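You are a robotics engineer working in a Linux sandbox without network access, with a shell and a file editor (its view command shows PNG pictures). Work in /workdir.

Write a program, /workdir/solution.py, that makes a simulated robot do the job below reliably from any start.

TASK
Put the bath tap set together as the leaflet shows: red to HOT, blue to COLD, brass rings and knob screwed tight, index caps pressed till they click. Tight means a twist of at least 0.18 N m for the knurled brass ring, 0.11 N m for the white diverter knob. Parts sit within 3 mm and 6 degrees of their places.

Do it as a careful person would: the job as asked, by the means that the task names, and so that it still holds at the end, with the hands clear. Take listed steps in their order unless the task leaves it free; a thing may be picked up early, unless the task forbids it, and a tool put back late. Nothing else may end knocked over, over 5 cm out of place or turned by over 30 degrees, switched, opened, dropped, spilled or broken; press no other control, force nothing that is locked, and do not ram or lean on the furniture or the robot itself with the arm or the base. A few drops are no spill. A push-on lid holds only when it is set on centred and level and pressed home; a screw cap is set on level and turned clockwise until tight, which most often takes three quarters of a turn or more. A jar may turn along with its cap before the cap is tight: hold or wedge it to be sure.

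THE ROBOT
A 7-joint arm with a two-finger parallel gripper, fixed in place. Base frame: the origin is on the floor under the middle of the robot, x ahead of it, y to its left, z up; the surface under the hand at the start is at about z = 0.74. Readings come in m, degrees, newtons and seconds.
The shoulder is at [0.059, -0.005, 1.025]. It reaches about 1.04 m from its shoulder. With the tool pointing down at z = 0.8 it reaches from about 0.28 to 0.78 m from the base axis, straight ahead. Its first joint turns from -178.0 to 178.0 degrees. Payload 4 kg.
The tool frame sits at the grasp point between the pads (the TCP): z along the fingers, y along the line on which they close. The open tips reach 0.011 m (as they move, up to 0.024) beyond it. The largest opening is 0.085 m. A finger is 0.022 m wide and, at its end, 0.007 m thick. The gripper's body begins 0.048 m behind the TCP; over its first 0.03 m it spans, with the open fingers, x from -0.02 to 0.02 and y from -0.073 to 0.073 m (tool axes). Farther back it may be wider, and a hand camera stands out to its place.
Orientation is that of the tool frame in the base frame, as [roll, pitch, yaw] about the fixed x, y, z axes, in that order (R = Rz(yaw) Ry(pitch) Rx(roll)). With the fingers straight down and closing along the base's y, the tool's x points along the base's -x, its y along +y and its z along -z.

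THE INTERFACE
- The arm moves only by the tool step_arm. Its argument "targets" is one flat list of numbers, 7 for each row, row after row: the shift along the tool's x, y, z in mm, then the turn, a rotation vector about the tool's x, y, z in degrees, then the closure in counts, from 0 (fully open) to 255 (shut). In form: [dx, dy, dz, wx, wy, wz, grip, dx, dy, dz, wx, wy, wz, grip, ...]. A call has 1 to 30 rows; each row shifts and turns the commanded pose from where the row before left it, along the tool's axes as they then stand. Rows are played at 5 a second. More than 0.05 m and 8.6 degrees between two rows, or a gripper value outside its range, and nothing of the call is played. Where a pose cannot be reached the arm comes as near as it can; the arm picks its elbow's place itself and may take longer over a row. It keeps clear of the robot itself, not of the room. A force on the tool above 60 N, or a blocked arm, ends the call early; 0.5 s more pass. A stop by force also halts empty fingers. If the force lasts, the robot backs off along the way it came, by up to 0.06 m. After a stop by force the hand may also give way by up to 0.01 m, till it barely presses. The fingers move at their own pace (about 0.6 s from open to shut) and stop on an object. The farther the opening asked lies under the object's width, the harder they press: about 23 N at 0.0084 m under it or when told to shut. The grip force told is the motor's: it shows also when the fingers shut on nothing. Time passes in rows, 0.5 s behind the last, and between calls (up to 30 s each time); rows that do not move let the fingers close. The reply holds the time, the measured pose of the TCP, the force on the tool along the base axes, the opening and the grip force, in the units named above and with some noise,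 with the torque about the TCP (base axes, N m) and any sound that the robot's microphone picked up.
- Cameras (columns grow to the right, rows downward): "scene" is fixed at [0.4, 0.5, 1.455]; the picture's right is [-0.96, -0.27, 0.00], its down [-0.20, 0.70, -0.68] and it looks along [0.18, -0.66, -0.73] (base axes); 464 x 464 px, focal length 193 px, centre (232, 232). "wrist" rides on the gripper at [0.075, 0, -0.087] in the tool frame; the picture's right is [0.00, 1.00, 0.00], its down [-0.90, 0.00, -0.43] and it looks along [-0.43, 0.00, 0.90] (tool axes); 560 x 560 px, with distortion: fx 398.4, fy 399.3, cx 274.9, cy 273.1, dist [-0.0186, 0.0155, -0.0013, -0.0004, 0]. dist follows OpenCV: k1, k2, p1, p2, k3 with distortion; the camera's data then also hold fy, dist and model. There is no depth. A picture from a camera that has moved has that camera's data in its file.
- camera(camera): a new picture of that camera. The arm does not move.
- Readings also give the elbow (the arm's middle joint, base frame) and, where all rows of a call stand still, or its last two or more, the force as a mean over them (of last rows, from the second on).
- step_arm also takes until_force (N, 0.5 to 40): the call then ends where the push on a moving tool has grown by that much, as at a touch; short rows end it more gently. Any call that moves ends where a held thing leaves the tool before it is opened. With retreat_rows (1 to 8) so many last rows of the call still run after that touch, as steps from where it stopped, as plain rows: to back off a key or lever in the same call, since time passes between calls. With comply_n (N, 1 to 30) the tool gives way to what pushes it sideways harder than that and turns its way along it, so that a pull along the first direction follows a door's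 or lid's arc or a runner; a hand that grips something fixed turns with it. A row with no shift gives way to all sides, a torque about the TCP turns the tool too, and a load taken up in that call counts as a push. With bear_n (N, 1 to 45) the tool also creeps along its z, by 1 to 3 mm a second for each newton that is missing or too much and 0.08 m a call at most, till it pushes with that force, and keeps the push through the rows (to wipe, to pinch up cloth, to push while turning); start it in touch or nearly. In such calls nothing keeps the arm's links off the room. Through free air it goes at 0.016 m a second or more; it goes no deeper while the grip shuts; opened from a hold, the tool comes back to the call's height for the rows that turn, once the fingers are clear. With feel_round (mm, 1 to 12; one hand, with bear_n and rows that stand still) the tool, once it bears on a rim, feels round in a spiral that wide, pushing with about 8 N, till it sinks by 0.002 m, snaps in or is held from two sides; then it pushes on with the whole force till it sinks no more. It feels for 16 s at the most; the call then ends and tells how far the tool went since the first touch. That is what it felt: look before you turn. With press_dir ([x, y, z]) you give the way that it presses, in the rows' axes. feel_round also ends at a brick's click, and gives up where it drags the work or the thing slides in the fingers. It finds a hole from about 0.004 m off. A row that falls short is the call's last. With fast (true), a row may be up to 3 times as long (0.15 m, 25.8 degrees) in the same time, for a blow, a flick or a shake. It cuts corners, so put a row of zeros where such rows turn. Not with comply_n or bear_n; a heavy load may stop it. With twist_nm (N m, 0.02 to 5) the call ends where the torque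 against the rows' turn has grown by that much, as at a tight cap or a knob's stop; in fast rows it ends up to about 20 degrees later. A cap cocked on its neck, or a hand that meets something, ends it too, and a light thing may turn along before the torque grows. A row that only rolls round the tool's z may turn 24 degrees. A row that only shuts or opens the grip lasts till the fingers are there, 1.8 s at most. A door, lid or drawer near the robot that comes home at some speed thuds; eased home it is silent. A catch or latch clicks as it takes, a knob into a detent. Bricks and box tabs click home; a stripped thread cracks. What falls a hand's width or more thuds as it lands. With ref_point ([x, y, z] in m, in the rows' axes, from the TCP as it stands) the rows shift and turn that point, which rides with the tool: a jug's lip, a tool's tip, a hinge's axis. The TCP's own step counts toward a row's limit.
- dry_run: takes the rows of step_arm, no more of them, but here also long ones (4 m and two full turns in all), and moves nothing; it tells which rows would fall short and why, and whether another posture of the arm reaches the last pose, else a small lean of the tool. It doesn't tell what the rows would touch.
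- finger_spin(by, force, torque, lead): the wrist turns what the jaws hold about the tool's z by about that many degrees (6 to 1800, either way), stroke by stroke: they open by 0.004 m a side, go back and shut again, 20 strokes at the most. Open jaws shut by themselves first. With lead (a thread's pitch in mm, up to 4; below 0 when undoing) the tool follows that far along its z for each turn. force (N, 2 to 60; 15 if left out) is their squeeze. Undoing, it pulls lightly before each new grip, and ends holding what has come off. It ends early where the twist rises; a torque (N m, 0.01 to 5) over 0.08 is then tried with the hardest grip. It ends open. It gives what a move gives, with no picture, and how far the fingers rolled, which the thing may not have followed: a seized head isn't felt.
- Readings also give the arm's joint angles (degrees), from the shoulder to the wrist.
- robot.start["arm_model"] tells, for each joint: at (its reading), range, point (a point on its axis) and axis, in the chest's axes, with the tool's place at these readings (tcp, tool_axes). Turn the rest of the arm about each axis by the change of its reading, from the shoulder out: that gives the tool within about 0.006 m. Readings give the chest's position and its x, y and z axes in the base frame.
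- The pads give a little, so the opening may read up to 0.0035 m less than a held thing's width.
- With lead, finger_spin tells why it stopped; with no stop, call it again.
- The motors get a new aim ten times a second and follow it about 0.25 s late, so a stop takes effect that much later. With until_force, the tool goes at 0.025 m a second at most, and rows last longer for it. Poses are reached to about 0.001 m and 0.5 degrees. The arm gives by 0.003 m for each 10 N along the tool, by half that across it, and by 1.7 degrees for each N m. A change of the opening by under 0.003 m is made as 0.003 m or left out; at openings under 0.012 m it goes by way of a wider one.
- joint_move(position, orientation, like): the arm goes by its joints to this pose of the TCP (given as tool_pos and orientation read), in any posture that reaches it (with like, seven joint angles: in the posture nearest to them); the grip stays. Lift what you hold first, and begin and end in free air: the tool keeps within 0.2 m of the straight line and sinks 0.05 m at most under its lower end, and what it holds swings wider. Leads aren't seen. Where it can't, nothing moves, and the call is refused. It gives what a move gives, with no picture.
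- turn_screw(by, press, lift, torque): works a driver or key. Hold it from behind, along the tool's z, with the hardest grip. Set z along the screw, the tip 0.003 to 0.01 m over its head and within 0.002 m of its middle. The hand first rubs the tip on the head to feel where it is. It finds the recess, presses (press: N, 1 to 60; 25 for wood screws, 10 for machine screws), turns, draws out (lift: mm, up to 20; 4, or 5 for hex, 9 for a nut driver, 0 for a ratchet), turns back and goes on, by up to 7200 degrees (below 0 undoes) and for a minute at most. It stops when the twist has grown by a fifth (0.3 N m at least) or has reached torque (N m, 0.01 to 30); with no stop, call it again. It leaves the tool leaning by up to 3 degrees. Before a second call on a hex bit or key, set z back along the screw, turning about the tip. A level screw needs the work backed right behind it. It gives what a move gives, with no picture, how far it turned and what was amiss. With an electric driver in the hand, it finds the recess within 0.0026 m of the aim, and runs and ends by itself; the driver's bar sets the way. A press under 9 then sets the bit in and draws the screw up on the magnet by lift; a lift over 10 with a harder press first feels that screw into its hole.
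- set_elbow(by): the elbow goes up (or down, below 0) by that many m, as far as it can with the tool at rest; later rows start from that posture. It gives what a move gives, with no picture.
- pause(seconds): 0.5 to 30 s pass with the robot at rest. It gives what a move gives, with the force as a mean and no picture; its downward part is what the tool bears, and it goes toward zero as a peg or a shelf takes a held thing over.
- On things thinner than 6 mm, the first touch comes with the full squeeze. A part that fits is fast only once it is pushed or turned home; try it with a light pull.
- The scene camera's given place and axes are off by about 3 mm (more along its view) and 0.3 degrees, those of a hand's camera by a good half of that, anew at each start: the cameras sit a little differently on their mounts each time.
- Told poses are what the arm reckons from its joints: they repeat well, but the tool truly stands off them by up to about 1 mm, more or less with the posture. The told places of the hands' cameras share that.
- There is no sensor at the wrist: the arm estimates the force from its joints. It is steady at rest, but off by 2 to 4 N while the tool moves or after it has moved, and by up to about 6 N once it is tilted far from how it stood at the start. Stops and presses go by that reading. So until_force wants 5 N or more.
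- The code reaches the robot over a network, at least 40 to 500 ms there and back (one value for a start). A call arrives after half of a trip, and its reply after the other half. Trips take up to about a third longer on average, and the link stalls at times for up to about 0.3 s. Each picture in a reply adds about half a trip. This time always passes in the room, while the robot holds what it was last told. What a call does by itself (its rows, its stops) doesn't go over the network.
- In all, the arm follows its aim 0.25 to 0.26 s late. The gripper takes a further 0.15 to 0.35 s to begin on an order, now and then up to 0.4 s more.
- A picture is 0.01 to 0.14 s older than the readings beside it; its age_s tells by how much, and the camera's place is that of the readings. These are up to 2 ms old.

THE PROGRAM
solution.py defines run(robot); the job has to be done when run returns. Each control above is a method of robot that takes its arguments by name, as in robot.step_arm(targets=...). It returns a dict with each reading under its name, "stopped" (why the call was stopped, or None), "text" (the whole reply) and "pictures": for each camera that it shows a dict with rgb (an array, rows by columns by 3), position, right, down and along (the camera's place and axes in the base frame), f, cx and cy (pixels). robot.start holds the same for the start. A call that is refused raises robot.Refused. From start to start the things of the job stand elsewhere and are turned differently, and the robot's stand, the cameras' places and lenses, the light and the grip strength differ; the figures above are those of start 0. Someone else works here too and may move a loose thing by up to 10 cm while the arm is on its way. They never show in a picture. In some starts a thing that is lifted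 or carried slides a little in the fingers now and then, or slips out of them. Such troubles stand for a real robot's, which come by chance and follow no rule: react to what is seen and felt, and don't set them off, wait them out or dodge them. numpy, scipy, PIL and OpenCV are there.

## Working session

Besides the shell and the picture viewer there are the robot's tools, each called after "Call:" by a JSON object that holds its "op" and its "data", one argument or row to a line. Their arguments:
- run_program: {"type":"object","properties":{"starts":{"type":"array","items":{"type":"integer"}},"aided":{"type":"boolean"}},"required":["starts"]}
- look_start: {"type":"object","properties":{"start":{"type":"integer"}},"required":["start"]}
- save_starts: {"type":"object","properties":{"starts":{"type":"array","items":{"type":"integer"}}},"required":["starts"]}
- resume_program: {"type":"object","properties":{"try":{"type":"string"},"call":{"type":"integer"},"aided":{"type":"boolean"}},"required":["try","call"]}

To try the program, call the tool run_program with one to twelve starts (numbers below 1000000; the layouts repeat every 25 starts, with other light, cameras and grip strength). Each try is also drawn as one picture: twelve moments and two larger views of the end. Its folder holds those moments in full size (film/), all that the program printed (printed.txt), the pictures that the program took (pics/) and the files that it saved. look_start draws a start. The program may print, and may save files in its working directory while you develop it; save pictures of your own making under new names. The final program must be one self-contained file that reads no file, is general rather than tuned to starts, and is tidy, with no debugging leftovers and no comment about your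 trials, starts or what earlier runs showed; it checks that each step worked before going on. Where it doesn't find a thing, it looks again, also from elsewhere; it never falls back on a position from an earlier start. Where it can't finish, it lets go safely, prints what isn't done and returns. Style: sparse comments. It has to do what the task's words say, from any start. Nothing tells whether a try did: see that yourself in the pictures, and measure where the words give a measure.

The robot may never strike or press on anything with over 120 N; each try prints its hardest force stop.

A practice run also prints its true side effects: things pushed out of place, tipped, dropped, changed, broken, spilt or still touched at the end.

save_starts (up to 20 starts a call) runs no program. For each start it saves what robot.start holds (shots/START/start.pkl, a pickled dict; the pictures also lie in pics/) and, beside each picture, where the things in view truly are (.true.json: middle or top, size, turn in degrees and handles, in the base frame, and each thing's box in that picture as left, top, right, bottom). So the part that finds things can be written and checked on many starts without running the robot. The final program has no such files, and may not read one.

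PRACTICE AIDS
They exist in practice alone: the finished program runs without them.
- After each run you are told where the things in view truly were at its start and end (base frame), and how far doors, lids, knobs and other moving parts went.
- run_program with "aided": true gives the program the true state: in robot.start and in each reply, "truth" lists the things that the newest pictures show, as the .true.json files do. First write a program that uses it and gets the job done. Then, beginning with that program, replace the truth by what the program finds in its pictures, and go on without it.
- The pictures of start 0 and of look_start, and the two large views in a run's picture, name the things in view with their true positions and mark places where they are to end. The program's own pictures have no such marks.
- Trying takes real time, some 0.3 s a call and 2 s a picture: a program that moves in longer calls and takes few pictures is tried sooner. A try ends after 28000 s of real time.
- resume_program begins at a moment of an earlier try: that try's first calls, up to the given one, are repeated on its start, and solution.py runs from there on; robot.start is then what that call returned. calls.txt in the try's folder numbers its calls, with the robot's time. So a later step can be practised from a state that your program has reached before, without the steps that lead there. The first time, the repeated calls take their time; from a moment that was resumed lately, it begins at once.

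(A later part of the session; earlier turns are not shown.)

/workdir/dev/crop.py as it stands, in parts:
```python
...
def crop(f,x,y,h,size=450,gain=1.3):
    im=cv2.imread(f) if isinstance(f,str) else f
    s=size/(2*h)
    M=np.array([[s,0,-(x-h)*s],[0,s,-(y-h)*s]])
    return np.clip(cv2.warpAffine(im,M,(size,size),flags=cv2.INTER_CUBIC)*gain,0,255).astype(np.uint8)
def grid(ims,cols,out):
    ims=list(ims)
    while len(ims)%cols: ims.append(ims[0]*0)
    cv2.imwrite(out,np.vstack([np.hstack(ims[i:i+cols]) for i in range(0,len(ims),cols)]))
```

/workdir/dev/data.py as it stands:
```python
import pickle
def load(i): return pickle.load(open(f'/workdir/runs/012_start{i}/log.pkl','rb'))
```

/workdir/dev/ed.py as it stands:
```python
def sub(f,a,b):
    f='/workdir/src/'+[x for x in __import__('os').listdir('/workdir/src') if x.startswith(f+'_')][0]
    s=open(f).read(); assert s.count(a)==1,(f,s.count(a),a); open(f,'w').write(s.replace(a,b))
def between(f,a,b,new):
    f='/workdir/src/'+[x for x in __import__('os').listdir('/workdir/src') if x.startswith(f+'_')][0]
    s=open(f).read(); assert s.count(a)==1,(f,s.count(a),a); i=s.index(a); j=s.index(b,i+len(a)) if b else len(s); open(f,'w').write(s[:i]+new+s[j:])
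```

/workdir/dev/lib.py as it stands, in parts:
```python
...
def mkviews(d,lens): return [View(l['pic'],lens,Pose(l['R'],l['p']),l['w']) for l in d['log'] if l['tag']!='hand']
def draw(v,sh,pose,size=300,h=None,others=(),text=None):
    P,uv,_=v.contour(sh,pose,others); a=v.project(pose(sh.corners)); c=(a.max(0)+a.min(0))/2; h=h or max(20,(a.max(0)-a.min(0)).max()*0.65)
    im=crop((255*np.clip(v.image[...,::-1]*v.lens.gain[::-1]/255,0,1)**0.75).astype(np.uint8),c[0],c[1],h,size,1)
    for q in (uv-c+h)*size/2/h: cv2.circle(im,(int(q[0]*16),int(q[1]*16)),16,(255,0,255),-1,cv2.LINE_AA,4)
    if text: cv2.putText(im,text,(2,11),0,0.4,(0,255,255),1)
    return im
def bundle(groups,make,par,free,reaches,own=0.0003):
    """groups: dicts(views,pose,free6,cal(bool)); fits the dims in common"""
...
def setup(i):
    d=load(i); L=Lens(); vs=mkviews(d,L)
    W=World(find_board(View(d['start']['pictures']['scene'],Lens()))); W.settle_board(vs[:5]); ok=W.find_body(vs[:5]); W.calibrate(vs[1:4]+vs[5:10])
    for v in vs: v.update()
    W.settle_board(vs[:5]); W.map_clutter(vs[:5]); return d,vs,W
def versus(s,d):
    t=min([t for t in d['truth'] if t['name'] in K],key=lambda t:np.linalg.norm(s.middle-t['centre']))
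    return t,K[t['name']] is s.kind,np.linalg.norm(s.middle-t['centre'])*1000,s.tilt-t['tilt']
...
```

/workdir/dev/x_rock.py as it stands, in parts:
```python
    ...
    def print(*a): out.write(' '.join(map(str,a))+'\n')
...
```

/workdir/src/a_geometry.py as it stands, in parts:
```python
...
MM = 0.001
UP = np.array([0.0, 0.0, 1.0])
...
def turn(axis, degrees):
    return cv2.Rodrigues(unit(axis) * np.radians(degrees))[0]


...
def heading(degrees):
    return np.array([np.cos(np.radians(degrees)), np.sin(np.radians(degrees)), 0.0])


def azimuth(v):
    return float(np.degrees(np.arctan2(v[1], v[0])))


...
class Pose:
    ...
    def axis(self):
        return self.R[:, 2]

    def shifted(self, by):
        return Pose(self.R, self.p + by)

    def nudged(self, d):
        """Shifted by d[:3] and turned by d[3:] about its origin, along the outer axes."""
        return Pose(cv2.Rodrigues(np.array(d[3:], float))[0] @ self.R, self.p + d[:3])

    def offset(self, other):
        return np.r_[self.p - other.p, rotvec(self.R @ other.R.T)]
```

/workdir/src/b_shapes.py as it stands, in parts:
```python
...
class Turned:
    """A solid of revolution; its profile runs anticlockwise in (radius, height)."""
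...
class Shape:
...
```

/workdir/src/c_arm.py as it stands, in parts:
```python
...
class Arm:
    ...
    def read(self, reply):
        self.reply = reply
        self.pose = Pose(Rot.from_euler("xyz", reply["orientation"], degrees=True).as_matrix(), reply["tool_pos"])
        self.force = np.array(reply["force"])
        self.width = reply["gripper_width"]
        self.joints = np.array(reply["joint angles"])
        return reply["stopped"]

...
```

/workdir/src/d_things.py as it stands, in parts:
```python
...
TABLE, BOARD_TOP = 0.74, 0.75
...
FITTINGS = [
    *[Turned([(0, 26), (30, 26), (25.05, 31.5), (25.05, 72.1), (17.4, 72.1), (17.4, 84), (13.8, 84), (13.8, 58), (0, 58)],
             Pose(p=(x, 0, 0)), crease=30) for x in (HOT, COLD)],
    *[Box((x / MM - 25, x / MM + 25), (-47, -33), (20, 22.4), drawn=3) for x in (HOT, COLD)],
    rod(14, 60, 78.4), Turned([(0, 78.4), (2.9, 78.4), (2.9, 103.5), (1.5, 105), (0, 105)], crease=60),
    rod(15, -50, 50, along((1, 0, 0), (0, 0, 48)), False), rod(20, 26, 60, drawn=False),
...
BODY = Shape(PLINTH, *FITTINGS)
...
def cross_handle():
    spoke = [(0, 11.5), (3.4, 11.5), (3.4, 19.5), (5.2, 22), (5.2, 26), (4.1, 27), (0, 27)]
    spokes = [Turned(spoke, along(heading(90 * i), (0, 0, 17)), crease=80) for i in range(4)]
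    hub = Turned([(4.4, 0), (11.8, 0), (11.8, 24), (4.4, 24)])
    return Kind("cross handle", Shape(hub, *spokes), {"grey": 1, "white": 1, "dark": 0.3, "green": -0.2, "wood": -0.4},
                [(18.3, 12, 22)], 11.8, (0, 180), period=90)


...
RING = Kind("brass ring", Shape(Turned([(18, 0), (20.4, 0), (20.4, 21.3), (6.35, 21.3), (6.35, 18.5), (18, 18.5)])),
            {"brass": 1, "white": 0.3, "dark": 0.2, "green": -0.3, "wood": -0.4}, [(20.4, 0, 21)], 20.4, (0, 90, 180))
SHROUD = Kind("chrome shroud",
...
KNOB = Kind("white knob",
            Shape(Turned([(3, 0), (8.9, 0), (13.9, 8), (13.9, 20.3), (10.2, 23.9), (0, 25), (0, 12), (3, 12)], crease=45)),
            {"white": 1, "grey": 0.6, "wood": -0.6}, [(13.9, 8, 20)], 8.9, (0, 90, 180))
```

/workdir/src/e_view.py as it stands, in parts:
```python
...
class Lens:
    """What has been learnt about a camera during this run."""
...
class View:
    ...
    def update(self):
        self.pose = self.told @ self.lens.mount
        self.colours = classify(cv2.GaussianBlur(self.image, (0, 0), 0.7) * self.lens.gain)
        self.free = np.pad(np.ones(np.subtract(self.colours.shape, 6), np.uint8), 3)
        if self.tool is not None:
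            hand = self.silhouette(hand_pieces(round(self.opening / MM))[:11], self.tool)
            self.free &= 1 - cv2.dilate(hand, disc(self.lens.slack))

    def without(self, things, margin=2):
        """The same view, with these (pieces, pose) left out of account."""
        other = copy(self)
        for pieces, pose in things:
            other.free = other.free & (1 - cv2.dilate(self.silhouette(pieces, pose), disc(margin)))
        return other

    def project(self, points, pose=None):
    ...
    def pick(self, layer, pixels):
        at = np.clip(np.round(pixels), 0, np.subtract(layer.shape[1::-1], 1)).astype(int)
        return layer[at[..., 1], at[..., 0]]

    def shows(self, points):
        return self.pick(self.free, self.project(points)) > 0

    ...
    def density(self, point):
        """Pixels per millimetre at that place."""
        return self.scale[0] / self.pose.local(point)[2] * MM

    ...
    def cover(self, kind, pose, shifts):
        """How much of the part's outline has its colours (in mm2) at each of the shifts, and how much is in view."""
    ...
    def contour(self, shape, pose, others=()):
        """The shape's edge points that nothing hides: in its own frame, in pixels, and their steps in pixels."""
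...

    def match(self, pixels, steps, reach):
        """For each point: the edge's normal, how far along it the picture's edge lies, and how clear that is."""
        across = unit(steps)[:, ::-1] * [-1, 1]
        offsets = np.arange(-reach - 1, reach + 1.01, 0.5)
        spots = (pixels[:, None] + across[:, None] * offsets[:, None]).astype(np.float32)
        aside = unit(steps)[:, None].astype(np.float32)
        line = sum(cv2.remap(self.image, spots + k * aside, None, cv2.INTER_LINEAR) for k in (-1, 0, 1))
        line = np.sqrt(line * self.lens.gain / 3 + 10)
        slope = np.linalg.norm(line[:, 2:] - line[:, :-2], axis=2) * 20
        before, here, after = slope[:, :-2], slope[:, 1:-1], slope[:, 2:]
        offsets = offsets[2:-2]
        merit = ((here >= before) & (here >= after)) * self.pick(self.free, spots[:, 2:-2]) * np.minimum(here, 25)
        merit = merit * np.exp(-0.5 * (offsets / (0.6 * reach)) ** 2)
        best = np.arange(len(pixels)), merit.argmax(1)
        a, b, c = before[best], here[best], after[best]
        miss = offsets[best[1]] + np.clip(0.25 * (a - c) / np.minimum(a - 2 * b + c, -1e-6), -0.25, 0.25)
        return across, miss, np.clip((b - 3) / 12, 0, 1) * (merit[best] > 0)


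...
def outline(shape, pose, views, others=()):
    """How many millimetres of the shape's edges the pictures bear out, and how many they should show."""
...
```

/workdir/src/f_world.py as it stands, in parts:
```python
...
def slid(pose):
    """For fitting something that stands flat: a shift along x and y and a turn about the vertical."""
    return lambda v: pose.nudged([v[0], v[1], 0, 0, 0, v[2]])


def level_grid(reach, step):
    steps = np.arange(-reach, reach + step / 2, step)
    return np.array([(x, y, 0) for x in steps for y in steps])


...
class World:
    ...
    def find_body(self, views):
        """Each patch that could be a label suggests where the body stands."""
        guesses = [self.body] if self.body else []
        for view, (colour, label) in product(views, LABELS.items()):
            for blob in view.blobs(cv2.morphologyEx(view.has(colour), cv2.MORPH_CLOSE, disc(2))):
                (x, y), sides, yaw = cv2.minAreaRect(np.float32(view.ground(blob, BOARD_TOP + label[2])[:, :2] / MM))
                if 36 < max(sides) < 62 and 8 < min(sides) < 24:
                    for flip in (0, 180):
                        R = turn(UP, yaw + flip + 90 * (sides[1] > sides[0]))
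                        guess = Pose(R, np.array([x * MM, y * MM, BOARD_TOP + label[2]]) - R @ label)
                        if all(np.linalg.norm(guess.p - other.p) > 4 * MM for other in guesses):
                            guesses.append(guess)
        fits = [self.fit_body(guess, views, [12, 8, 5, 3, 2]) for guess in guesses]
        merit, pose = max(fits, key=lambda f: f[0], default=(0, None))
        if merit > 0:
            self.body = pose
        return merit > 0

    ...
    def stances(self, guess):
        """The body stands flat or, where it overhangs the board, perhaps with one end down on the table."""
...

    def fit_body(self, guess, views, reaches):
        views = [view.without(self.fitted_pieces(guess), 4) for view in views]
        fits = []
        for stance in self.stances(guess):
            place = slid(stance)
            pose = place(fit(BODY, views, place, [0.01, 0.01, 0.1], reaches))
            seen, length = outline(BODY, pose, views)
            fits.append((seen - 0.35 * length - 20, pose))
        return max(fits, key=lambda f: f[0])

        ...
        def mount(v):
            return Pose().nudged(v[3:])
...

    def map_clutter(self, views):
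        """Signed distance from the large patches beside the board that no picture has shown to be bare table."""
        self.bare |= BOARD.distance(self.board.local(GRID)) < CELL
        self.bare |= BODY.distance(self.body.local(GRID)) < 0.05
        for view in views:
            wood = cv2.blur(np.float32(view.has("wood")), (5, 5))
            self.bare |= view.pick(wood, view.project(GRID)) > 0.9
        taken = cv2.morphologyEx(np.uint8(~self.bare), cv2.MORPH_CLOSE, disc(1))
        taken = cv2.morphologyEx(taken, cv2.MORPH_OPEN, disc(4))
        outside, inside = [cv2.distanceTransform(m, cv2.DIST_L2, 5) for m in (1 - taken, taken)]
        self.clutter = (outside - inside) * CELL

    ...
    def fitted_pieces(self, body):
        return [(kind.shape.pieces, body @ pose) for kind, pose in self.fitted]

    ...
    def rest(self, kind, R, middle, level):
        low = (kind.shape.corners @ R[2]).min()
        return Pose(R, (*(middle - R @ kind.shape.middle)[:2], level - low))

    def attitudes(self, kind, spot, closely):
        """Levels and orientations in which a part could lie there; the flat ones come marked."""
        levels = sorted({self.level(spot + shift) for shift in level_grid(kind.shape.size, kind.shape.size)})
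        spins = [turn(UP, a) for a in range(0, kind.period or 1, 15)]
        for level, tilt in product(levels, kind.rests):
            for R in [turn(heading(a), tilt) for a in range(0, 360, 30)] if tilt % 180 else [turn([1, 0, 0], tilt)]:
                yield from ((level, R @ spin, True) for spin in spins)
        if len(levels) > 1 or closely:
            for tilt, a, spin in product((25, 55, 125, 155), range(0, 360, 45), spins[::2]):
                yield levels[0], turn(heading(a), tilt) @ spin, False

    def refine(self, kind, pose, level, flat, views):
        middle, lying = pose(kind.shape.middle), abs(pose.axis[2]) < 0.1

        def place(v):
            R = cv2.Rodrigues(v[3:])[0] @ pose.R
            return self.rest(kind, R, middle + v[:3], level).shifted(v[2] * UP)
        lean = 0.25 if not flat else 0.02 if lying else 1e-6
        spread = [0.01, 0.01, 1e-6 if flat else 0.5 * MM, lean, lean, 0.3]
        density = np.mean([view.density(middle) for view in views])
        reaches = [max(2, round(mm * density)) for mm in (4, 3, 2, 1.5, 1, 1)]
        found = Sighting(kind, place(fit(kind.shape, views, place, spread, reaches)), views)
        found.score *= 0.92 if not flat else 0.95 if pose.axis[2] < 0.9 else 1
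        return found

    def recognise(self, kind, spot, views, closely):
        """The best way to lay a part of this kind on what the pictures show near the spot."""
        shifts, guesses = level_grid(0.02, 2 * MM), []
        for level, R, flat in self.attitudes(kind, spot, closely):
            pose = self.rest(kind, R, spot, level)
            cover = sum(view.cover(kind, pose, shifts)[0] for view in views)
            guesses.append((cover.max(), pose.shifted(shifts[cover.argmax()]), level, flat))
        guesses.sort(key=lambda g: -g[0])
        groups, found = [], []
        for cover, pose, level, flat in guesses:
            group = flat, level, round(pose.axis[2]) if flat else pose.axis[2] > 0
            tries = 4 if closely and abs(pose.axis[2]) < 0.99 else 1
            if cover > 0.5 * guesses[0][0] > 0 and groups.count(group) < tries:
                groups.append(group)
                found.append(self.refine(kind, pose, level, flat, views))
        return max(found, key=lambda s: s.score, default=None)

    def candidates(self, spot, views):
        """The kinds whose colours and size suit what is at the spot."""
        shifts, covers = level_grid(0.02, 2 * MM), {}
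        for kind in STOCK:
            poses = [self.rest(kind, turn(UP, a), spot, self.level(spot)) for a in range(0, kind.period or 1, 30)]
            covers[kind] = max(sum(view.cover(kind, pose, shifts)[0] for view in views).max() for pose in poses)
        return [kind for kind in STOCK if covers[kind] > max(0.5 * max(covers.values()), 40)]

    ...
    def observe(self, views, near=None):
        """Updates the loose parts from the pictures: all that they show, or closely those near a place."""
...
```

View /workdir/v/a.png

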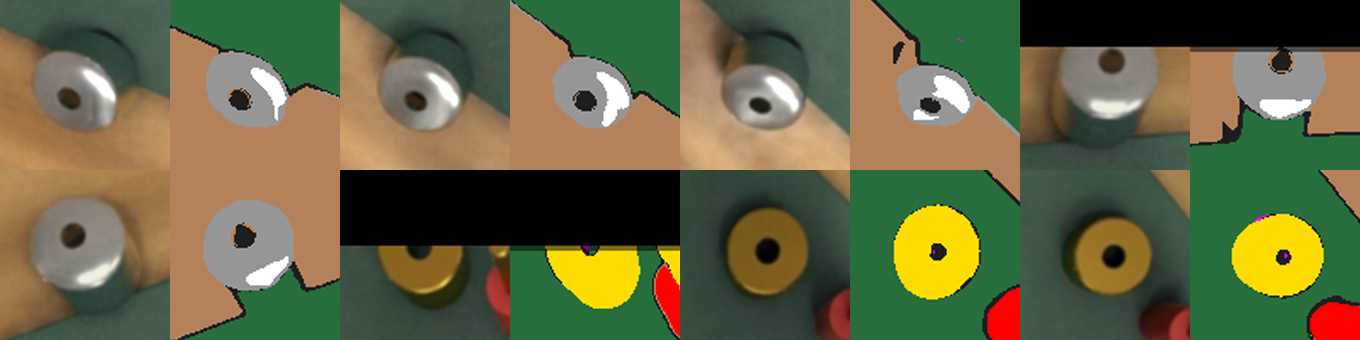

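```bash
cd /workdir && python3 - <<'EOF'
exec(open('dev/ed.py').read())
sub('d','"white": 0.3, "dark": 0.2','"white": 0.7, "dark": 0.2')
sub('e','''        self.free = np.pad(''','''        dx, dy = [cv2.Sobel(np.sqrt(self.image * self.lens.gain + 10), -1, *d) * 2.5 for d in ((1, 0), (0, 1))]
        grain = np.stack([(dx * dx - dy * dy).sum(2), 2 * (dx * dy).sum(2)], -1)
        self.grain = cv2.GaussianBlur(grain / (np.linalg.norm(grain, axis=2, keepdims=True) + 100), (0, 0), 1.2)
        self.free = np.pad(''')
sub('e','''    def match(self, pixels''','''    def echo(self, shape, pose, shifts):
        """Roughly how many millimetres of the shape's edges meet edges that run the same way, at each of the shifts."""
        _, pixels, steps = self.contour(shape, pose)
        middle, (x, y) = pose(shape.middle), steps[::2].T
        grain = self.pick(self.grain, pixels[::2, None] + self.project(middle + shifts) - self.project(middle))
        expected = np.c_[y * y - x * x, -2 * x * y] / (np.hypot(x, y)[:, None] + 1e-9)
        return 2 * np.einsum("psk,pk->s", grain, expected) / self.density(middle)

    def match(self, pixels''')
between('f','    def attitudes(','    def refine','''    def attitudes(self, kind, spot, closely):
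        """Levels and orientations in which a part could lie there; the flat ones come marked."""
        around = level_grid(kind.shape.size, kind.shape.size / 2)
        levels = np.array([self.level(spot + shift) for shift in around])
        poses = [(level, tilt, way, True) for level, tilt in product(set(levels), kind.rests)
                 for way in (range(0, 360, 30) if tilt % 180 else [0])]
        if np.ptp(levels):
            downhill = azimuth((levels.mean() - levels) @ around)
            poses += [(levels.min(), tilt, downhill + way, False) for tilt in (16, 32, 65, 115, 148, 164)
                      for way in (-25, 0, 25)]
        if closely:
            poses += [(levels.min(), tilt, way, False) for tilt in (55, 125) for way in range(0, 360, 45)]
        for level, tilt, way, flat in poses:
            for spin in range(0, kind.period or 1, 15 if flat else 30):
                yield level, turn(heading(way + 90), tilt) @ turn(UP, spin), flat

''')
sub('f','''            cover = sum(view.cover(kind, pose, shifts)[0] for view in views)
            guesses.append((cover.max(), pose.shifted(shifts[cover.argmax()]), level, flat))''','''            merit = sum(view.cover(kind, pose, shifts)[0] / 12 + view.echo(kind.shape, pose, shifts) for view in views)
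            guesses.append((merit.max(), pose.shifted(shifts[merit.argmax()]), level, flat))''')
sub('f','for cover, pose, level, flat in guesses:','for merit, pose, level, flat in guesses:')
sub('f','if cover > 0.5 * guesses','if merit > 0.7 * guesses')
sub('f','tries = 4 if closely','tries = 3 if closely')
EOF
cat > dev/t_close.py <<'EOF'
exec(open('/workdir/dev/lib.py').read())
ims=[]
for i in map(int,sys.argv[2:]):
    d,vs,W=setup(i); t1=time.time(); W.observe(vs[:5]); t2=time.time(); got=[]
    print(i,'t %.1f'%(t2-t1),'n',len(W.loose),'min c %.2f e %.2f'%(min(s.colour for s in W.loose),min(s.edge for s in W.loose)))
    for s in W.loose:
        t,ok,e,dt=versus(s,d); got.append(t)
        if not ok or e>3 or abs(dt)>5: print('   S',s.kind.name,'<>' if not ok else '','%.1f mm tilt %.0f/%d c %.2f e %.2f'%(e,s.tilt,t['tilt'],s.colour,s.edge))
    for t in d['truth']:
        if t['name'] not in K: continue
        P=np.array(t['centre'])
        if t not in got: print('    missing',t['name'],t['tilt'],[int(v.shows(P)) for v in vs[:5]])
        near=sorted([v for v in vs[5:] if v.shows(P)],key=lambda v:np.linalg.norm(v.project(P)-[275,230]))[:2]
        t1=time.time(); sh=[v.without([(FITTINGS,W.body)],3) for v in near]; spot=P+[.003,-.002,0]
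        s=max(filter(None,[W.recognise(k,spot,sh,True) for k in W.candidates(spot,sh)]),key=lambda s:s.score); _,ok,e,dt=versus(s,d)
        if not ok or e>2 or abs(dt)>3 or t['tilt']>2 or s.edge<0.6:
            print('   C',s.kind.name,'<>' if not ok else '','%.1f mm tilt %.0f/%d c %.2f e %.2f  %.1fs'%(e,s.tilt,t['tilt'],s.colour,s.edge,time.time()-t1))
            ims+=[draw(v,s.kind.shape,s.pose,150,text='%d %d/%d'%(i,s.tilt,t['tilt'])) for v in near]
grid(ims,10,sys.argv[1])
EOF
export OMP_NUM_THREADS=1; python3 dev/t_close.py v/a.png 0 1 2 3 4 5 > v/o1.txt 2>&1 & OMP_NUM_THREADS=1 python3 dev/t_close.py v/b.png 6 7 8 9 10 11 > v/o2.txt 2>&1; wait; cat v/o1.txt v/o2.txt; python3 -c "
import cv2,numpy as np
cv2.imwrite('v/a.png',np.vstack([cv2.imread('v/a.png'),cv2.imread('v/b.png')]))"
```

```text
0 t 20.3 n 12 min c 0.47 e 0.69
   C chrome shroud  0.8 mm tilt 21/22 c 0.59 e 0.67  5.3s
1 t 17.6 n 12 min c 0.48 e 0.75
   C red cartridge  2.1 mm tilt 0/0 c 0.86 e 0.88  1.6s
   C blue cartridge  2.2 mm tilt 0/0 c 0.64 e 0.57  2.4s
   C red index cap  0.7 mm tilt 90/90 c 0.75 e 0.60  1.2s
   C white knob  2.1 mm tilt 0/0 c 0.71 e 0.87  6.9s
2 t 21.7 n 12 min c 0.56 e 0.71
   C chrome shroud  0.6 mm tilt 14/14 c 0.76 e 0.73  6.1s
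3 t 17.6 n 12 min c 0.47 e 0.65
   S white knob  2.3 mm tilt 0/90 c 0.47 e 0.65
   C red index cap  0.6 mm tilt 90/90 c 0.82 e 0.84  0.4s
   C white knob  2.2 mm tilt 0/90 c 0.64 e 0.55  3.7s
4 t 16.2 n 12 min c 0.67 e 0.71
   C red index cap  0.7 mm tilt 37/34 c 0.98 e 0.87  1.0s
   C brass ring  0.4 mm tilt 22/23 c 0.90 e 0.80  1.5s
5 t 24.6 n 12 min c 0.54 e 0.72
   C chrome shroud  1.0 mm tilt 19/19 c 0.61 e 0.71  5.1s
6 t 16.3 n 12 min c 0.68 e 0.64
   C red cartridge  1.9 mm tilt 0/0 c 0.64 e 0.55  1.9s
   C cross handle  1.5 mm tilt 0/0 c 0.59 e 0.47  1.6s
   C black collar  2.2 mm tilt 168/0 c 0.77 e 0.65  0.8s
   C brass ring  1.2 mm tilt 12/18 c 0.89 e 0.37  1.5s
   C red index cap  2.4 mm tilt 0/0 c 0.96 e 0.80  0.7s
   C brass ring  2.3 mm tilt 0/0 c 0.88 e 0.63  1.4s
   C blue index cap  2.8 mm tilt 0/0 c 0.95 e 0.84  0.4s
   C white knob  2.8 mm tilt 0/0 c 0.64 e 0.86  2.9s
7 t 16.5 n 12 min c 0.51 e 0.72
   C brass ring  1.2 mm tilt 19/20 c 0.95 e 0.82  1.5s
   C red index cap  0.6 mm tilt 38/36 c 0.98 e 0.91  1.2s
   C brass ring  0.7 mm tilt 26/26 c 0.93 e 0.83  2.0s
   C white knob  1.1 mm tilt 180/180 c 0.56 e 0.78  3.9s
   C black collar  0.4 mm tilt 34/35 c 0.84 e 0.87  1.1s
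   C blue index cap  1.3 mm tilt 90/90 c 0.81 e 0.84  0.7s
8 t 18.9 n 12 min c 0.52 e 0.69
   C chrome shroud  0.4 mm tilt 15/14 c 0.61 e 0.67  6.9s
9 t 24.5 n 12 min c 0.63 e 0.56
10 t 23.2 n 12 min c 0.57 e 0.71
   C chrome shroud  1.6 mm tilt 14/14 c 0.65 e 0.71  6.9s
11 t 23.4 n 11 min c 0.57 e 0.68
    missing chrome shroud 18 [1, 1, 0, 0, 0]
   C chrome shroud  1.2 mm tilt 17/18 c 0.67 e 0.65  6.7s
   C red index cap  0.9 mm tilt 89/90 c 0.90 e 0.73  0.5s
```

```bash
cd /workdir && cat > dev/t2.py <<'EOF'
exec(open('/workdir/dev/lib.py').read())
import pickle
cal=pickle.load(open('v/cal.pkl','rb')); S=[1e3]*3+[57.3]*3
ims=[]
for i in (1,6,3,11,9):
    d,vs,W=setup(i); print(i,(vs[0].lens.mount.offset(Pose())*S).round(1),(cal[i][2]*S).round(1),(W.body.offset(Pose(cal[i][0],cal[i][1]))*S).round(1),[round(np.divide(*outline(BODY,W.body,[v])),2) for v in vs[1:10]])
    if i in (1,6): ims+=[draw(vs[j],BODY,W.body,450,h=230) for j in (5,7)]
    if i in (3,11):
        P=np.array([t for t in d['truth'] if ('knob' in t['name'] or 'shroud' in t['name']) and t['tilt']>10][0]['centre'])
        near=sorted([v for v in vs[5:] if v.shows(P)],key=lambda v:np.linalg.norm(v.project(P)-[275,230]))[:2] if i==3 else vs[:2]
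        for v in near: uv=v.project(P); ims.append(np.vstack([np.hstack([crop(f(v),*uv,50,225,1) for f in (rgb,cmap)]),np.zeros((225,450,3),np.uint8)]))
cv2.imwrite('v/a.png',np.vstack([np.hstack(ims[:4]),np.hstack(ims[4:])[:225]]))
EOF
python3 dev/t2.py
```

```text
1 [-1.2 -0.2 -2.9  0.1  0.1  0.1] [-2.1 -1.6 -3.5  0.   0.2  0. ] [-0.9 -0.9  0.  -0.  -0.  -0.1] [np.float64(0.84), np.float64(0.84), np.float64(0.84), np.float64(0.77), np.float64(0.84), np.float64(0.53), np.float64(0.3), np.float64(0.39), np.float64(0.29)]
6 [-1.3 -1.   2.4  0.   0.1  0.1] [-2.7 -1.6  2.4  0.1  0.1 -0. ] [-1.5  0.9  0.  -0.   0.  -0. ] [np.float64(0.72), np.float64(0.74), np.float64(0.51), np.float64(0.0), np.float64(0.72), np.float64(0.21), np.float64(0.26), np.float64(0.38), np.float64(0.17)]
3 [-0.4  0.6 -2.8 -0.  -0.1  0. ] [-0.3  0.4 -2.9 -0.1 -0.1 -0. ] [ 0.   0.   0.   0.  -0.  -0.1] [np.float64(0.84), np.float64(0.85), np.float64(0.84), np.float64(0.72), np.float64(0.86), np.float64(0.82), np.float64(0.83), np.float64(0.87), np.float64(0.79)]
11 [ 1.2 -2.2  4.4 -0.  -0.  -0.1] [ 1.  -1.7  4.4  0.1  0.  -0. ] [ 0.   0.1 -0.   0.  -0.   0. ] [np.float64(0.83), np.float64(0.81), np.float64(0.78), np.float64(0.78), np.float64(0.81), np.float64(0.81), np.float64(0.74), np.float64(0.78), np.float64(0.82)]
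9 [ 2.  -1.1  0.4 -0.1 -0.   0.2] [ 2.3 -1.3  0.5 -0.1 -0.1  0.2] [-0.   0.1  0.   0.  -0.   0. ] [np.float64(0.7), np.float64(0.63), np.float64(0.63), np.float64(0.0), np.float64(0.7), np.float64(0.61), np.float64(0.59), np.float64(0.71), np.float64(0.58)]
```

View /workdir/v/a.png

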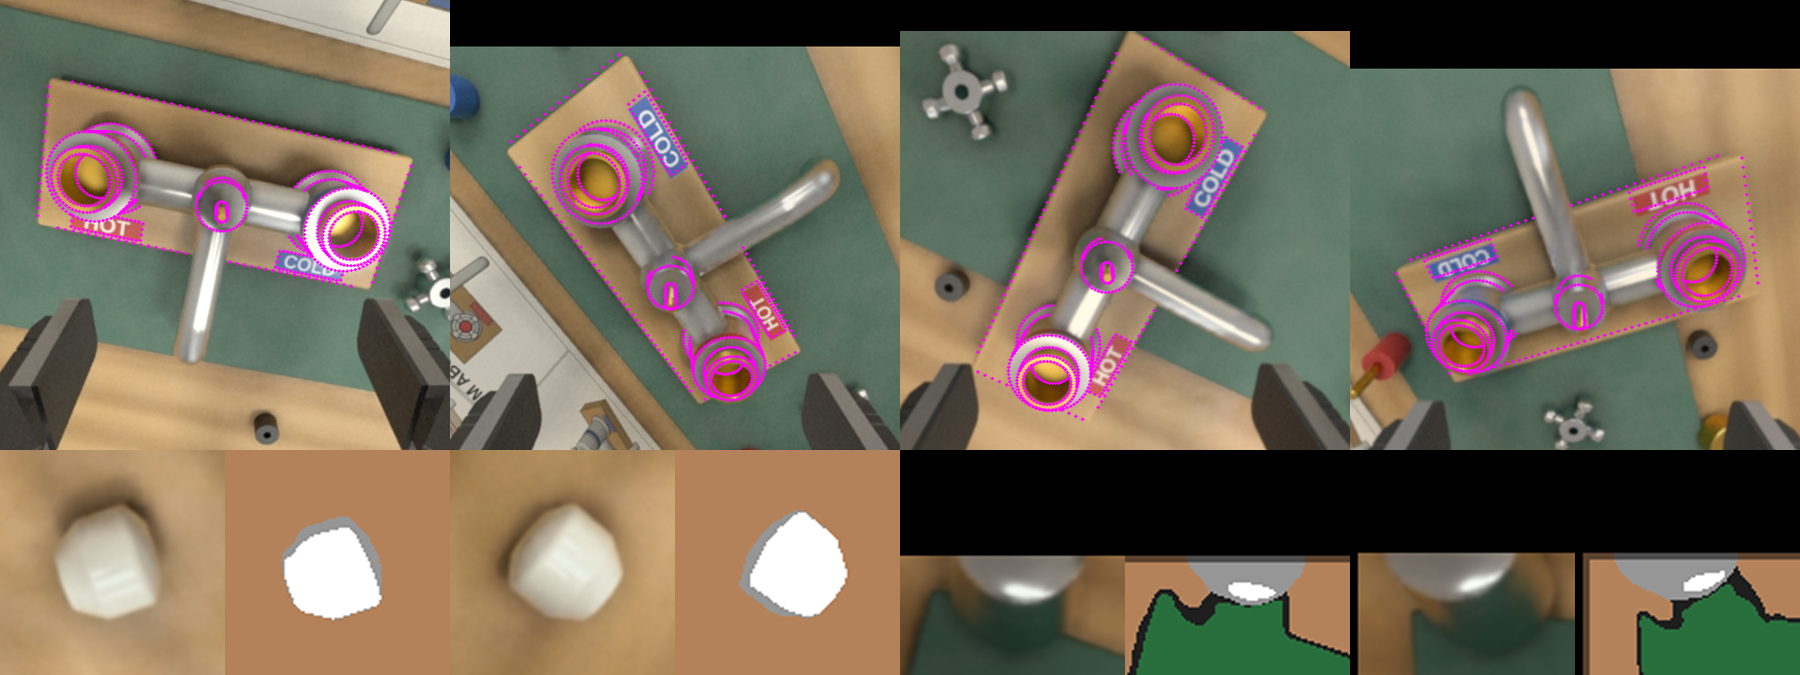

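```bash
cd /workdir && python3 - <<'EOF'
exec(open('dev/ed.py').read())
between('f','    def fit_body(','    def map_clutter','''    def fit_body(self, guess, views):
        views = [view.without(self.fitted_pieces(guess), 4) for view in views]
        shifts, fits = level_grid(0.012, MM), []
        for stance in self.stances(guess):
            tries = [stance.nudged([0, 0, 0, 0, 0, a]) for a in (-0.04, -0.02, 0, 0.02, 0.04)]
            echoes = np.array([sum(view.echo(BODY, pose, shifts) for view in views) for pose in tries])
            place = slid(tries[echoes.max(1).argmax()].shifted(shifts[echoes.max(0).argmax()]))
            pose = place(fit(BODY, views, place, [0.005, 0.005, 0.05], [4, 3, 2, 2]))
            seen, length = outline(BODY, pose, views)
            fits.append((seen - 0.35 * length - 20, pose))
        return max(fits, key=lambda f: f[0])

    def calibrate(self, views):
        """Finds the camera's true place on the hand from how the body seems to shift as the hand rolls."""
        rates, shifts = [0.05 * np.eye(5)], [np.zeros(5)]
        for view in views:
            merit, pose = self.fit_body(self.body, [view])
            if merit > 0:
                ray = pose.p + 0.06 * UP - view.pose.p
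                rates.append(np.c_[np.eye(2), ((np.outer(ray, UP) / ray[2] - np.eye(3)) @ view.pose.R)[:2]])
                shifts.append((pose.p - self.body.p)[:2])
        rough = np.linalg.lstsq(np.concatenate(rates), np.concatenate(shifts))[0]
        place, lens = slid(self.body.shifted([*rough[:2], 0])), views[0].lens

        def mount(v):
            return lens.mount.shifted(rough[2:]).nudged(v[3:])
        values = fit(BODY, views, place, [0.01, 0.01, 0.1] + [0.003] * 3 + [0.004] * 3, [5, 4, 3, 3, 2, 2], mount=mount)
        self.body, lens.mount, lens.slack = place(values), mount(values), 4
        for view in views:
            view.update()
        return all(self.shows_body(view) for view in views)

    def shows_body(self, view):
        seen, length = outline(BODY, self.body, [view.without(self.fitted_pieces(self.body), 4)])
        return seen > 0.42 * length + 20

''')
sub('f','self.fit_body(guess, views, [12, 8, 5, 3, 2])','self.fit_body(guess, views)')
sub('f','> 4 * MM for other in guesses','> 6 * MM for other in guesses')
EOF
cat > dev/t2.py <<'EOF'
exec(open('/workdir/dev/lib.py').read())
import pickle
cal=pickle.load(open('v/cal.pkl','rb')); S=[1e3]*3+[57.3]*3
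for i in range(12):
    t0=time.time(); d,vs,W=setup(i); print(i,((vs[0].lens.mount.offset(Pose())-cal[i][2])*S).round(1),(W.body.offset(Pose(cal[i][0],cal[i][1]))*S).round(1),np.array([np.divide(*outline(BODY,W.body,[v])) for v in vs[5:10]]).round(2),'%.1f'%(time.time()-t0))
d,vs,W=setup(3); P=np.array([t for t in d['truth'] if 'knob' in t['name']][0]['centre'])
near=sorted([v for v in vs[5:] if v.shows(P)],key=lambda v:np.linalg.norm(v.project(P)-[275,230]))[:2]
ims=[]; old=World.refine
def rf(self,*a):
    s=old(self,*a); ims.append(np.vstack([draw(v,s.kind.shape,s.pose,160,text='%.0f %.0f/%.0f e%.2f'%(s.score,s.tilt,azimuth(s.pose.axis),s.edge)) for v in near])); return s
World.refine=rf; W.recognise(KNOB,P,near,True); grid(ims,11,'v/a.png')
EOF
python3 dev/t2.py
```

```text
0 [ 0.1  0.1  0.1  0.  -0.  -0. ] [ 0.1  0.   0.   0.  -0.   0. ] [0.85 0.84 0.86 0.87 0.84] 13.0
1 [ 0.1  0.1  0.1  0.  -0.   0. ] [ 0.  0.  0. -0. -0. -0.] [0.84 0.83 0.85 0.87 0.84] 12.1
2 [-0.  -0.2  0.  -0.   0.  -0. ] [-0.  0.  0.  0. -0.  0.] [0.83 0.7  0.68 0.78 0.74] 17.5
3 [-0.1  0.2  0.1  0.1  0.   0.1] [ 0.   0.   0.   0.  -0.  -0.1] [0.86 0.82 0.84 0.87 0.79] 15.8
4 [ 0.2  0.4  0.1  0.1 -0.  -0.1] [0.  0.1 0.  0.  0.  0.1] [0.77 0.78 0.78 0.71 0.77] 14.5
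5 [ 0.  -0.3  0.1 -0.1 -0.   0. ] [-0. -0.  0. -0.  0. -0.] [0.86 0.88 0.83 0.77 0.84] 13.3
6 [-0.9 -0.2  0.2  0.   0.1 -0. ] [ 0.4 -0.   0.  -0.   0.   0.1] [0.76 0.72 0.7  0.7  0.73] 12.1
7 [ 0.2  0.2 -0.   0.  -0.1  0.1] [ 0.   0.   0.   0.  -0.  -0.1] [0.85 0.82 0.84 0.85 0.79] 20.0
8 [ 0.1  0.2  0.   0.  -0.   0. ] [ 0. -0. -0. -0. -0. -0.] [0.79 0.77 0.76 0.84 0.76] 16.1
9 [-0.2  0.  -0.1 -0.   0.  -0. ] [ 0. -0.  0.  0. -0.  0.] [0.7  0.61 0.6  0.71 0.63] 13.6
10 [ 0.  -0.5 -0.1 -0.1  0.   0. ] [-0.1  0.  -0.   0.   0.  -0. ] [0.81 0.85 0.68 0.82 0.84] 11.7
11 [ 0.3 -0.5 -0.  -0.1 -0.  -0.1] [ 0.   0.1 -0.   0.  -0.   0. ] [0.81 0.81 0.75 0.78 0.82] 16.7
```

View /workdir/v/a.png

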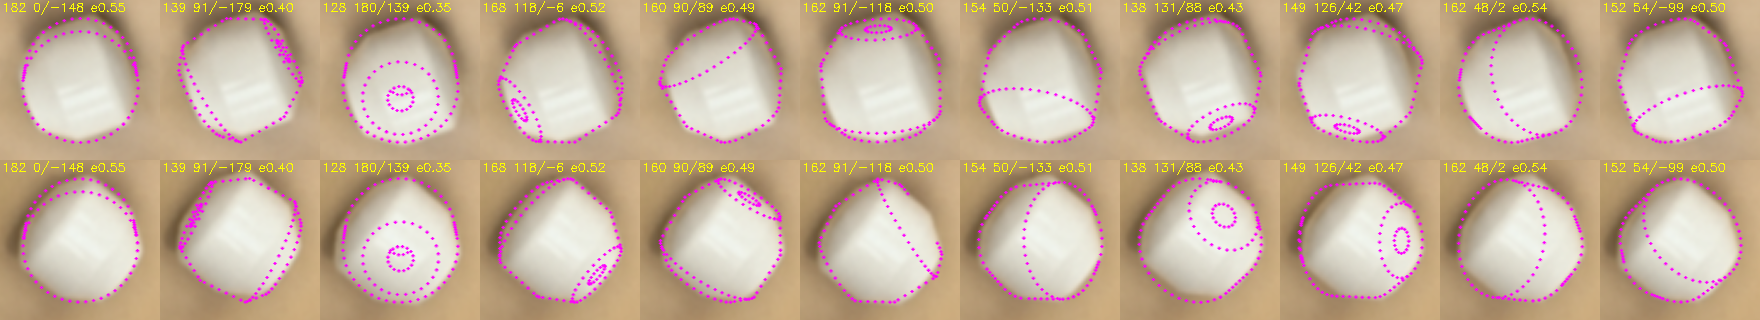

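```bash
cd /workdir && cat >> dev/lib.py <<'EOF'
import pickle
def cached(i):
    d=load(i); f=f'/workdir/v/w{i}.pkl'
    if not os.path.exists(f):
        d,vs,W=setup(i); L=vs[0].lens; pickle.dump((L.mount.R,L.mount.p,L.gain,W.board.R,W.board.p,W.body.R,W.body.p),open(f,'wb'))
    a=pickle.load(open(f,'rb')); L=Lens(); L.mount=Pose(a[0],a[1]); L.gain=a[2]; L.slack=4; vs=mkviews(d,L)
    W=World(Pose(a[3],a[4])); W.body=Pose(a[5],a[6]); W.map_clutter(vs[:5]); return d,vs,W
def nearviews(vs,P,n=2): return sorted([v for v in vs[5:] if v.shows(P)],key=lambda v:np.linalg.norm(v.project(P)-[275,230]))[:n]
EOF
for a in "0 1 2 3 4 5" "6 7 8 9 10 11"; do OMP_NUM_THREADS=1 python3 -c "
exec(open('/workdir/dev/lib.py').read())
for i in '$a'.split(): cached(int(i))" & done; wait
cat > dev/t2.py <<'EOF'
exec(open('/workdir/dev/lib.py').read())
d,vs,W=cached(3); P=np.array([t for t in d['truth'] if 'knob' in t['name']][0]['centre']); near=nearviews(vs,P,3)
res=[W.refine(KNOB,W.rest(KNOB,turn(heading(a+90),90),P,TABLE),TABLE,True,near) for a in range(0,360,20)]
print([(round(azimuth(s.pose.axis)),round(s.score),round(s.edge,2)) for s in res])
s=max(res,key=lambda s:s.score)
groups=[dict(views=near,pose=s.pose,free=[1,1,1,0,0,1])]
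for i in (7,0,2,4,5,8,10):
    d,vs,W=cached(i); t=[t for t in d['truth'] if 'knob' in t['name']][0]; P=np.array(t['centre'])
    groups.append(dict(views=nearviews(vs,P,3),pose=W.rest(KNOB,turn([1,0,0],t['tilt']),P,t['foot_top_z'][0]),free=[1,1,0,0,0,0]))
mk=lambda d:Shape(Turned([(d['rh'],0),(d['r0'],0),(d['r'],d['h0']),(d['r'],d['h']),(d['r2'],d['h2']),(0,d['H']),(0,12),(d['rh'],12)],crease=55))
par=dict(rh=3,r0=8.9,r=13.9,h0=8,h=20.3,r2=10.2,h2=23.9,H=25)
bundle(groups,mk,par,[],[5,3,3]); p=bundle(groups,mk,par,[k for k in par if k!='H'],[4,3,3,3,2,2,2,2])
grid([draw(v,mk(p),G['pose'],240) for G in groups[:4] for v in G['views'][:2]],8,'v/a.png')
EOF
python3 dev/t2.py
```

```text
[(-10, 300, np.float64(0.77)), (20, 180, np.float64(0.41)), (43, 167, np.float64(0.37)), (67, 182, np.float64(0.4)), (83, 208, np.float64(0.46)), (101, 193, np.float64(0.43)), (122, 187, np.float64(0.4)), (140, 218, np.float64(0.49)), (163, 234, np.float64(0.51)), (177, 212, np.float64(0.46)), (-161, 210, np.float64(0.46)), (-141, 200, np.float64(0.46)), (-119, 209, np.float64(0.46)), (-106, 217, np.float64(0.47)), (-80, 175, np.float64(0.39)), (-58, 178, np.float64(0.39)), (-39, 193, np.float64(0.43)), (-12, 300, np.float64(0.75))]
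{'rh': 3.0, 'r0': 8.9, 'r': 13.9, 'h0': 8.0, 'h': 20.3, 'r2': 10.2, 'h2': 23.9, 'H': 25.0} rms [0.65 0.43 0.38 0.3  0.51 0.36 0.45 0.37]
{'rh': 3.26, 'r0': 9.14, 'r': 13.94, 'h0': 7.71, 'h': 20.62, 'r2': 9.06, 'h2': 24.84, 'H': 25.0} rms [0.35 0.29 0.3  0.22 0.32 0.27 0.26 0.25]
```

View /workdir/v/a.png

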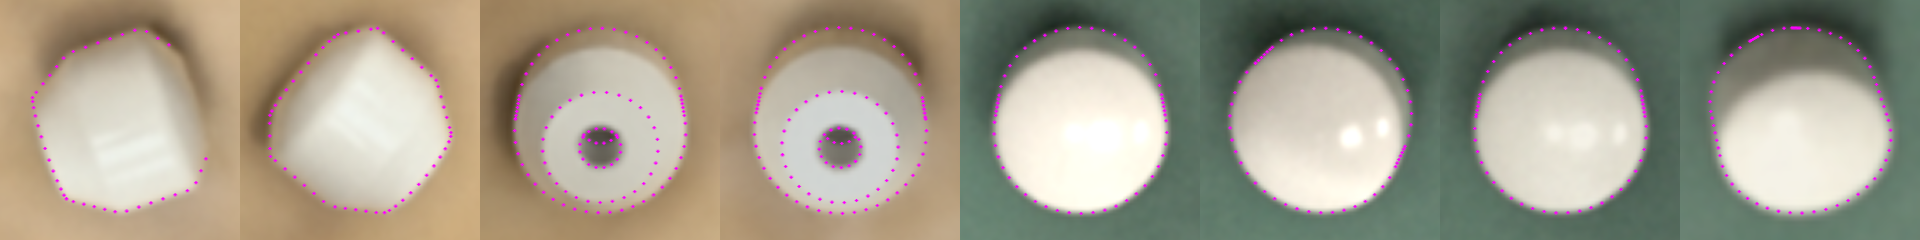

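```bash
cd /workdir && python3 - <<'EOF'
exec(open('dev/ed.py').read())
sub('d','[(3, 0), (8.9, 0), (13.9, 8), (13.9, 20.3), (10.2, 23.9), (0, 25), (0, 12), (3, 12)], crease=45','[(3.25, 0), (9.1, 0), (13.95, 7.7), (13.95, 20.6), (9.1, 24.9), (0, 25), (0, 12), (3.25, 12)], crease=45')
sub('d','[(13.9, 8, 20)], 8.9','[(13.95, 8, 20.5)], 9.1')
sub('d','[(18.3, 12, 22)]','[(27, 13, 21)]')
between('f','        groups, found = [], []','    def candidates','''        groups, found = [], []
        for merit, pose, level, flat in guesses:
            group = flat, level, round(pose.axis[2]) if flat else pose.axis[2] > 0
            doubtful = closely and len(found) < 36 and all(s.edge < 0.72 for s in found)
            if doubtful or group not in groups and merit > 0.7 * guesses[0][0]:
                groups.append(group)
                found.append(self.refine(kind, pose, level, flat, views))
        return max(found, key=lambda s: s.score, default=None)

''')
sub('f','range(0, 360, 30) if tilt % 180','range(0, 360, 20 if closely else 30) if tilt % 180')
EOF
ls runs; grep -h -i -B1 -A3 "spin" runs/006_start1/printed.txt | cut -c1-260 | head -40; grep -h "spin" runs/010_start1/calls.txt | cut -c1-200 | head -20
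```

```text
002_start1
003_start1
004_start1
005_start1
006_start1
007_start1
008_start1
009_start1
010_start1
011_start0
011_start1
011_start10
011_start11
011_start2
011_start3
011_start4
011_start5
011_start6
011_start7
011_start8
011_start9
012_start0
012_start1
012_start10
012_start11
012_start2
012_start3
012_start4
012_start5
012_start6
012_start7
012_start8
012_start9
013_start2
013_start6
014_start2
go 3 err [-0.4 -0.5 -0.3] [ 0.1 -0.  -0.3]  [-0.8, -1.3, -0.2]
spin | time_s: 147.6 ; tool_pos: [0.6632, 0.1806, 0.8949] ; orientation: [-179.6, -0.4, 14.9] ; force: [-1.9, -1.3, -0.2] ; mean force: [-1.61, -1.52, 0.57] ; ft_torque: [0.24, -0.36, 0.09] ; gripper_width: 0.0136 ; finger_force: 0.1 ; fingers rolled: 720.0 ; 
   TRUTH [([0.629, 0.542, 0.761], 78.0, 0, [0.75, 0.772]), ([0.664, 0.181, 0.842], 65.0, 0, [0.831, 0.853])]
spin | time_s: 205.5 ; tool_pos: [0.6636, 0.1802, 0.8959] ; orientation: [-179.5, 0.1, 14.9] ; force: [-0.6, -1.1, -0.4] ; mean force: [-0.61, -1.08, -0.46] ; ft_torque: [0.08, -0.17, 0.06] ; gripper_width: 0.0136 ; finger_force: 0.1 ; fingers rolled: 720.0 ; 
   TRUTH [([0.629, 0.542, 0.761], 78.0, 0, [0.75, 0.772]), ([0.664, 0.181, 0.842], 65.0, 0, [0.831, 0.853])]
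spin | time_s: 261.0 ; tool_pos: [0.6632, 0.1799, 0.8954] ; orientation: [179.9, 1.0, -91.0] ; force: [-1.2, -1.6, 0.7] ; mean force: [-1.11, -1.48, 0.66] ; ft_torque: [0.31, -0.25, -0.03] ; gripper_width: 0.0136 ; finger_force: 0.1 ; fingers rolled: 631.0 ; s
   TRUTH [([0.629, 0.542, 0.761], 78.0, 0, [0.75, 0.772]), ([0.664, 0.181, 0.842], 65.0, 0, [0.831, 0.853])]
go 1 err [ 0.3 -0.1  0.2] [0.1 0.  0. ]  [-0.1, -0.7, 1.3]
65 109.8 s finger_spin
67 130.8 s finger_spin
69 160.9 s finger_spin
71 181.5 s finger_spin
73 202.8 s finger_spin
75 223.2 s finger_spin
77 245.0 s finger_spin
79 258.0 s finger_spin
81 270.2 s finger_spin
143 417.6 s finger_spin
145 450.4 s finger_spin
147 483.6 s finger_spin
149 516.7 s finger_spin
151 549.6 s finger_spin
153 582.1 s finger_spin
155 594.5 s finger_spin
```

```bash
cd /workdir && grep -h "^spin" runs/00[789]_start1/printed.txt runs/010_start1/printed.txt | sed 's/force: [^;]*;//g; s/mean//; s/ft_torque[^;]*;//; s/finger_//; s/elbow[^;]*;//; s/chest[^;]*;//g' | cut -c1-330 | sed -n '1,2p;8,10p;15,17p'; grep -h -i "feel\|felt" runs/00[5-9]_start1/printed.txt runs/010_start1/printed.txt | sed 's/force: [^;]*;//g; s/ft_torque[^;]*;//; s/elbow[^;]*;//; s/chest[^;]*;//g; s/joint[^;]*;//' | cut -c1-300 | head -6
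```

```text
spin | time_s: 109.8 ; tool_pos: [0.6637, 0.1804, 0.8593] ; orientation: [-179.8, 0.0, -45.1] ;     gripper_width: 0.0605 ;  fingers rolled: 240.0 ; strokes: 3
spin | time_s: 130.8 ; tool_pos: [0.6634, 0.1809, 0.8589] ; orientation: [-179.9, 0.3, -105.0] ;     gripper_width: 0.0605 ;  fingers rolled: 240.0 ; strokes: 3
spin | time_s: 258.0 ; tool_pos: [0.6633, 0.1808, 0.855] ; orientation: [-179.8, -1.8, 7.3] ;     gripper_width: 0.06 ;  fingers rolled: 0.0 ; strokes: 2 ; stopped: the twist at the wrist rose to the torque asked for
spin | time_s: 270.2 ; tool_pos: [0.6633, 0.1809, 0.8551] ; orientation: [-179.9, -1.8, 6.6] ;     gripper_width: 0.06 ;  fingers rolled: 0.0 ; strokes: 2 ; stopped: the twist at the wrist rose to the torque asked for
spin | time_s: 417.6 ; tool_pos: [0.6491, 0.254, 0.8776] ; orientation: [-179.7, 0.2, 20.4] ;     gripper_width: 0.0421 ;  fingers rolled: 360.0 ; strokes: 4
spin | time_s: 582.1 ; tool_pos: [0.6492, 0.2534, 0.875] ; orientation: [-177.0, 1.1, 20.2] ;     gripper_width: 0.0416 ;  fingers rolled: 360.0 ; strokes: 4
spin | time_s: 594.5 ; tool_pos: [0.6489, 0.2537, 0.8755] ; orientation: [-177.9, 1.9, 3.0] ;     gripper_width: 0.0416 ;  fingers rolled: 11.0 ; strokes: 2 ; stopped: the twist at the wrist rose to the torque asked for
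```

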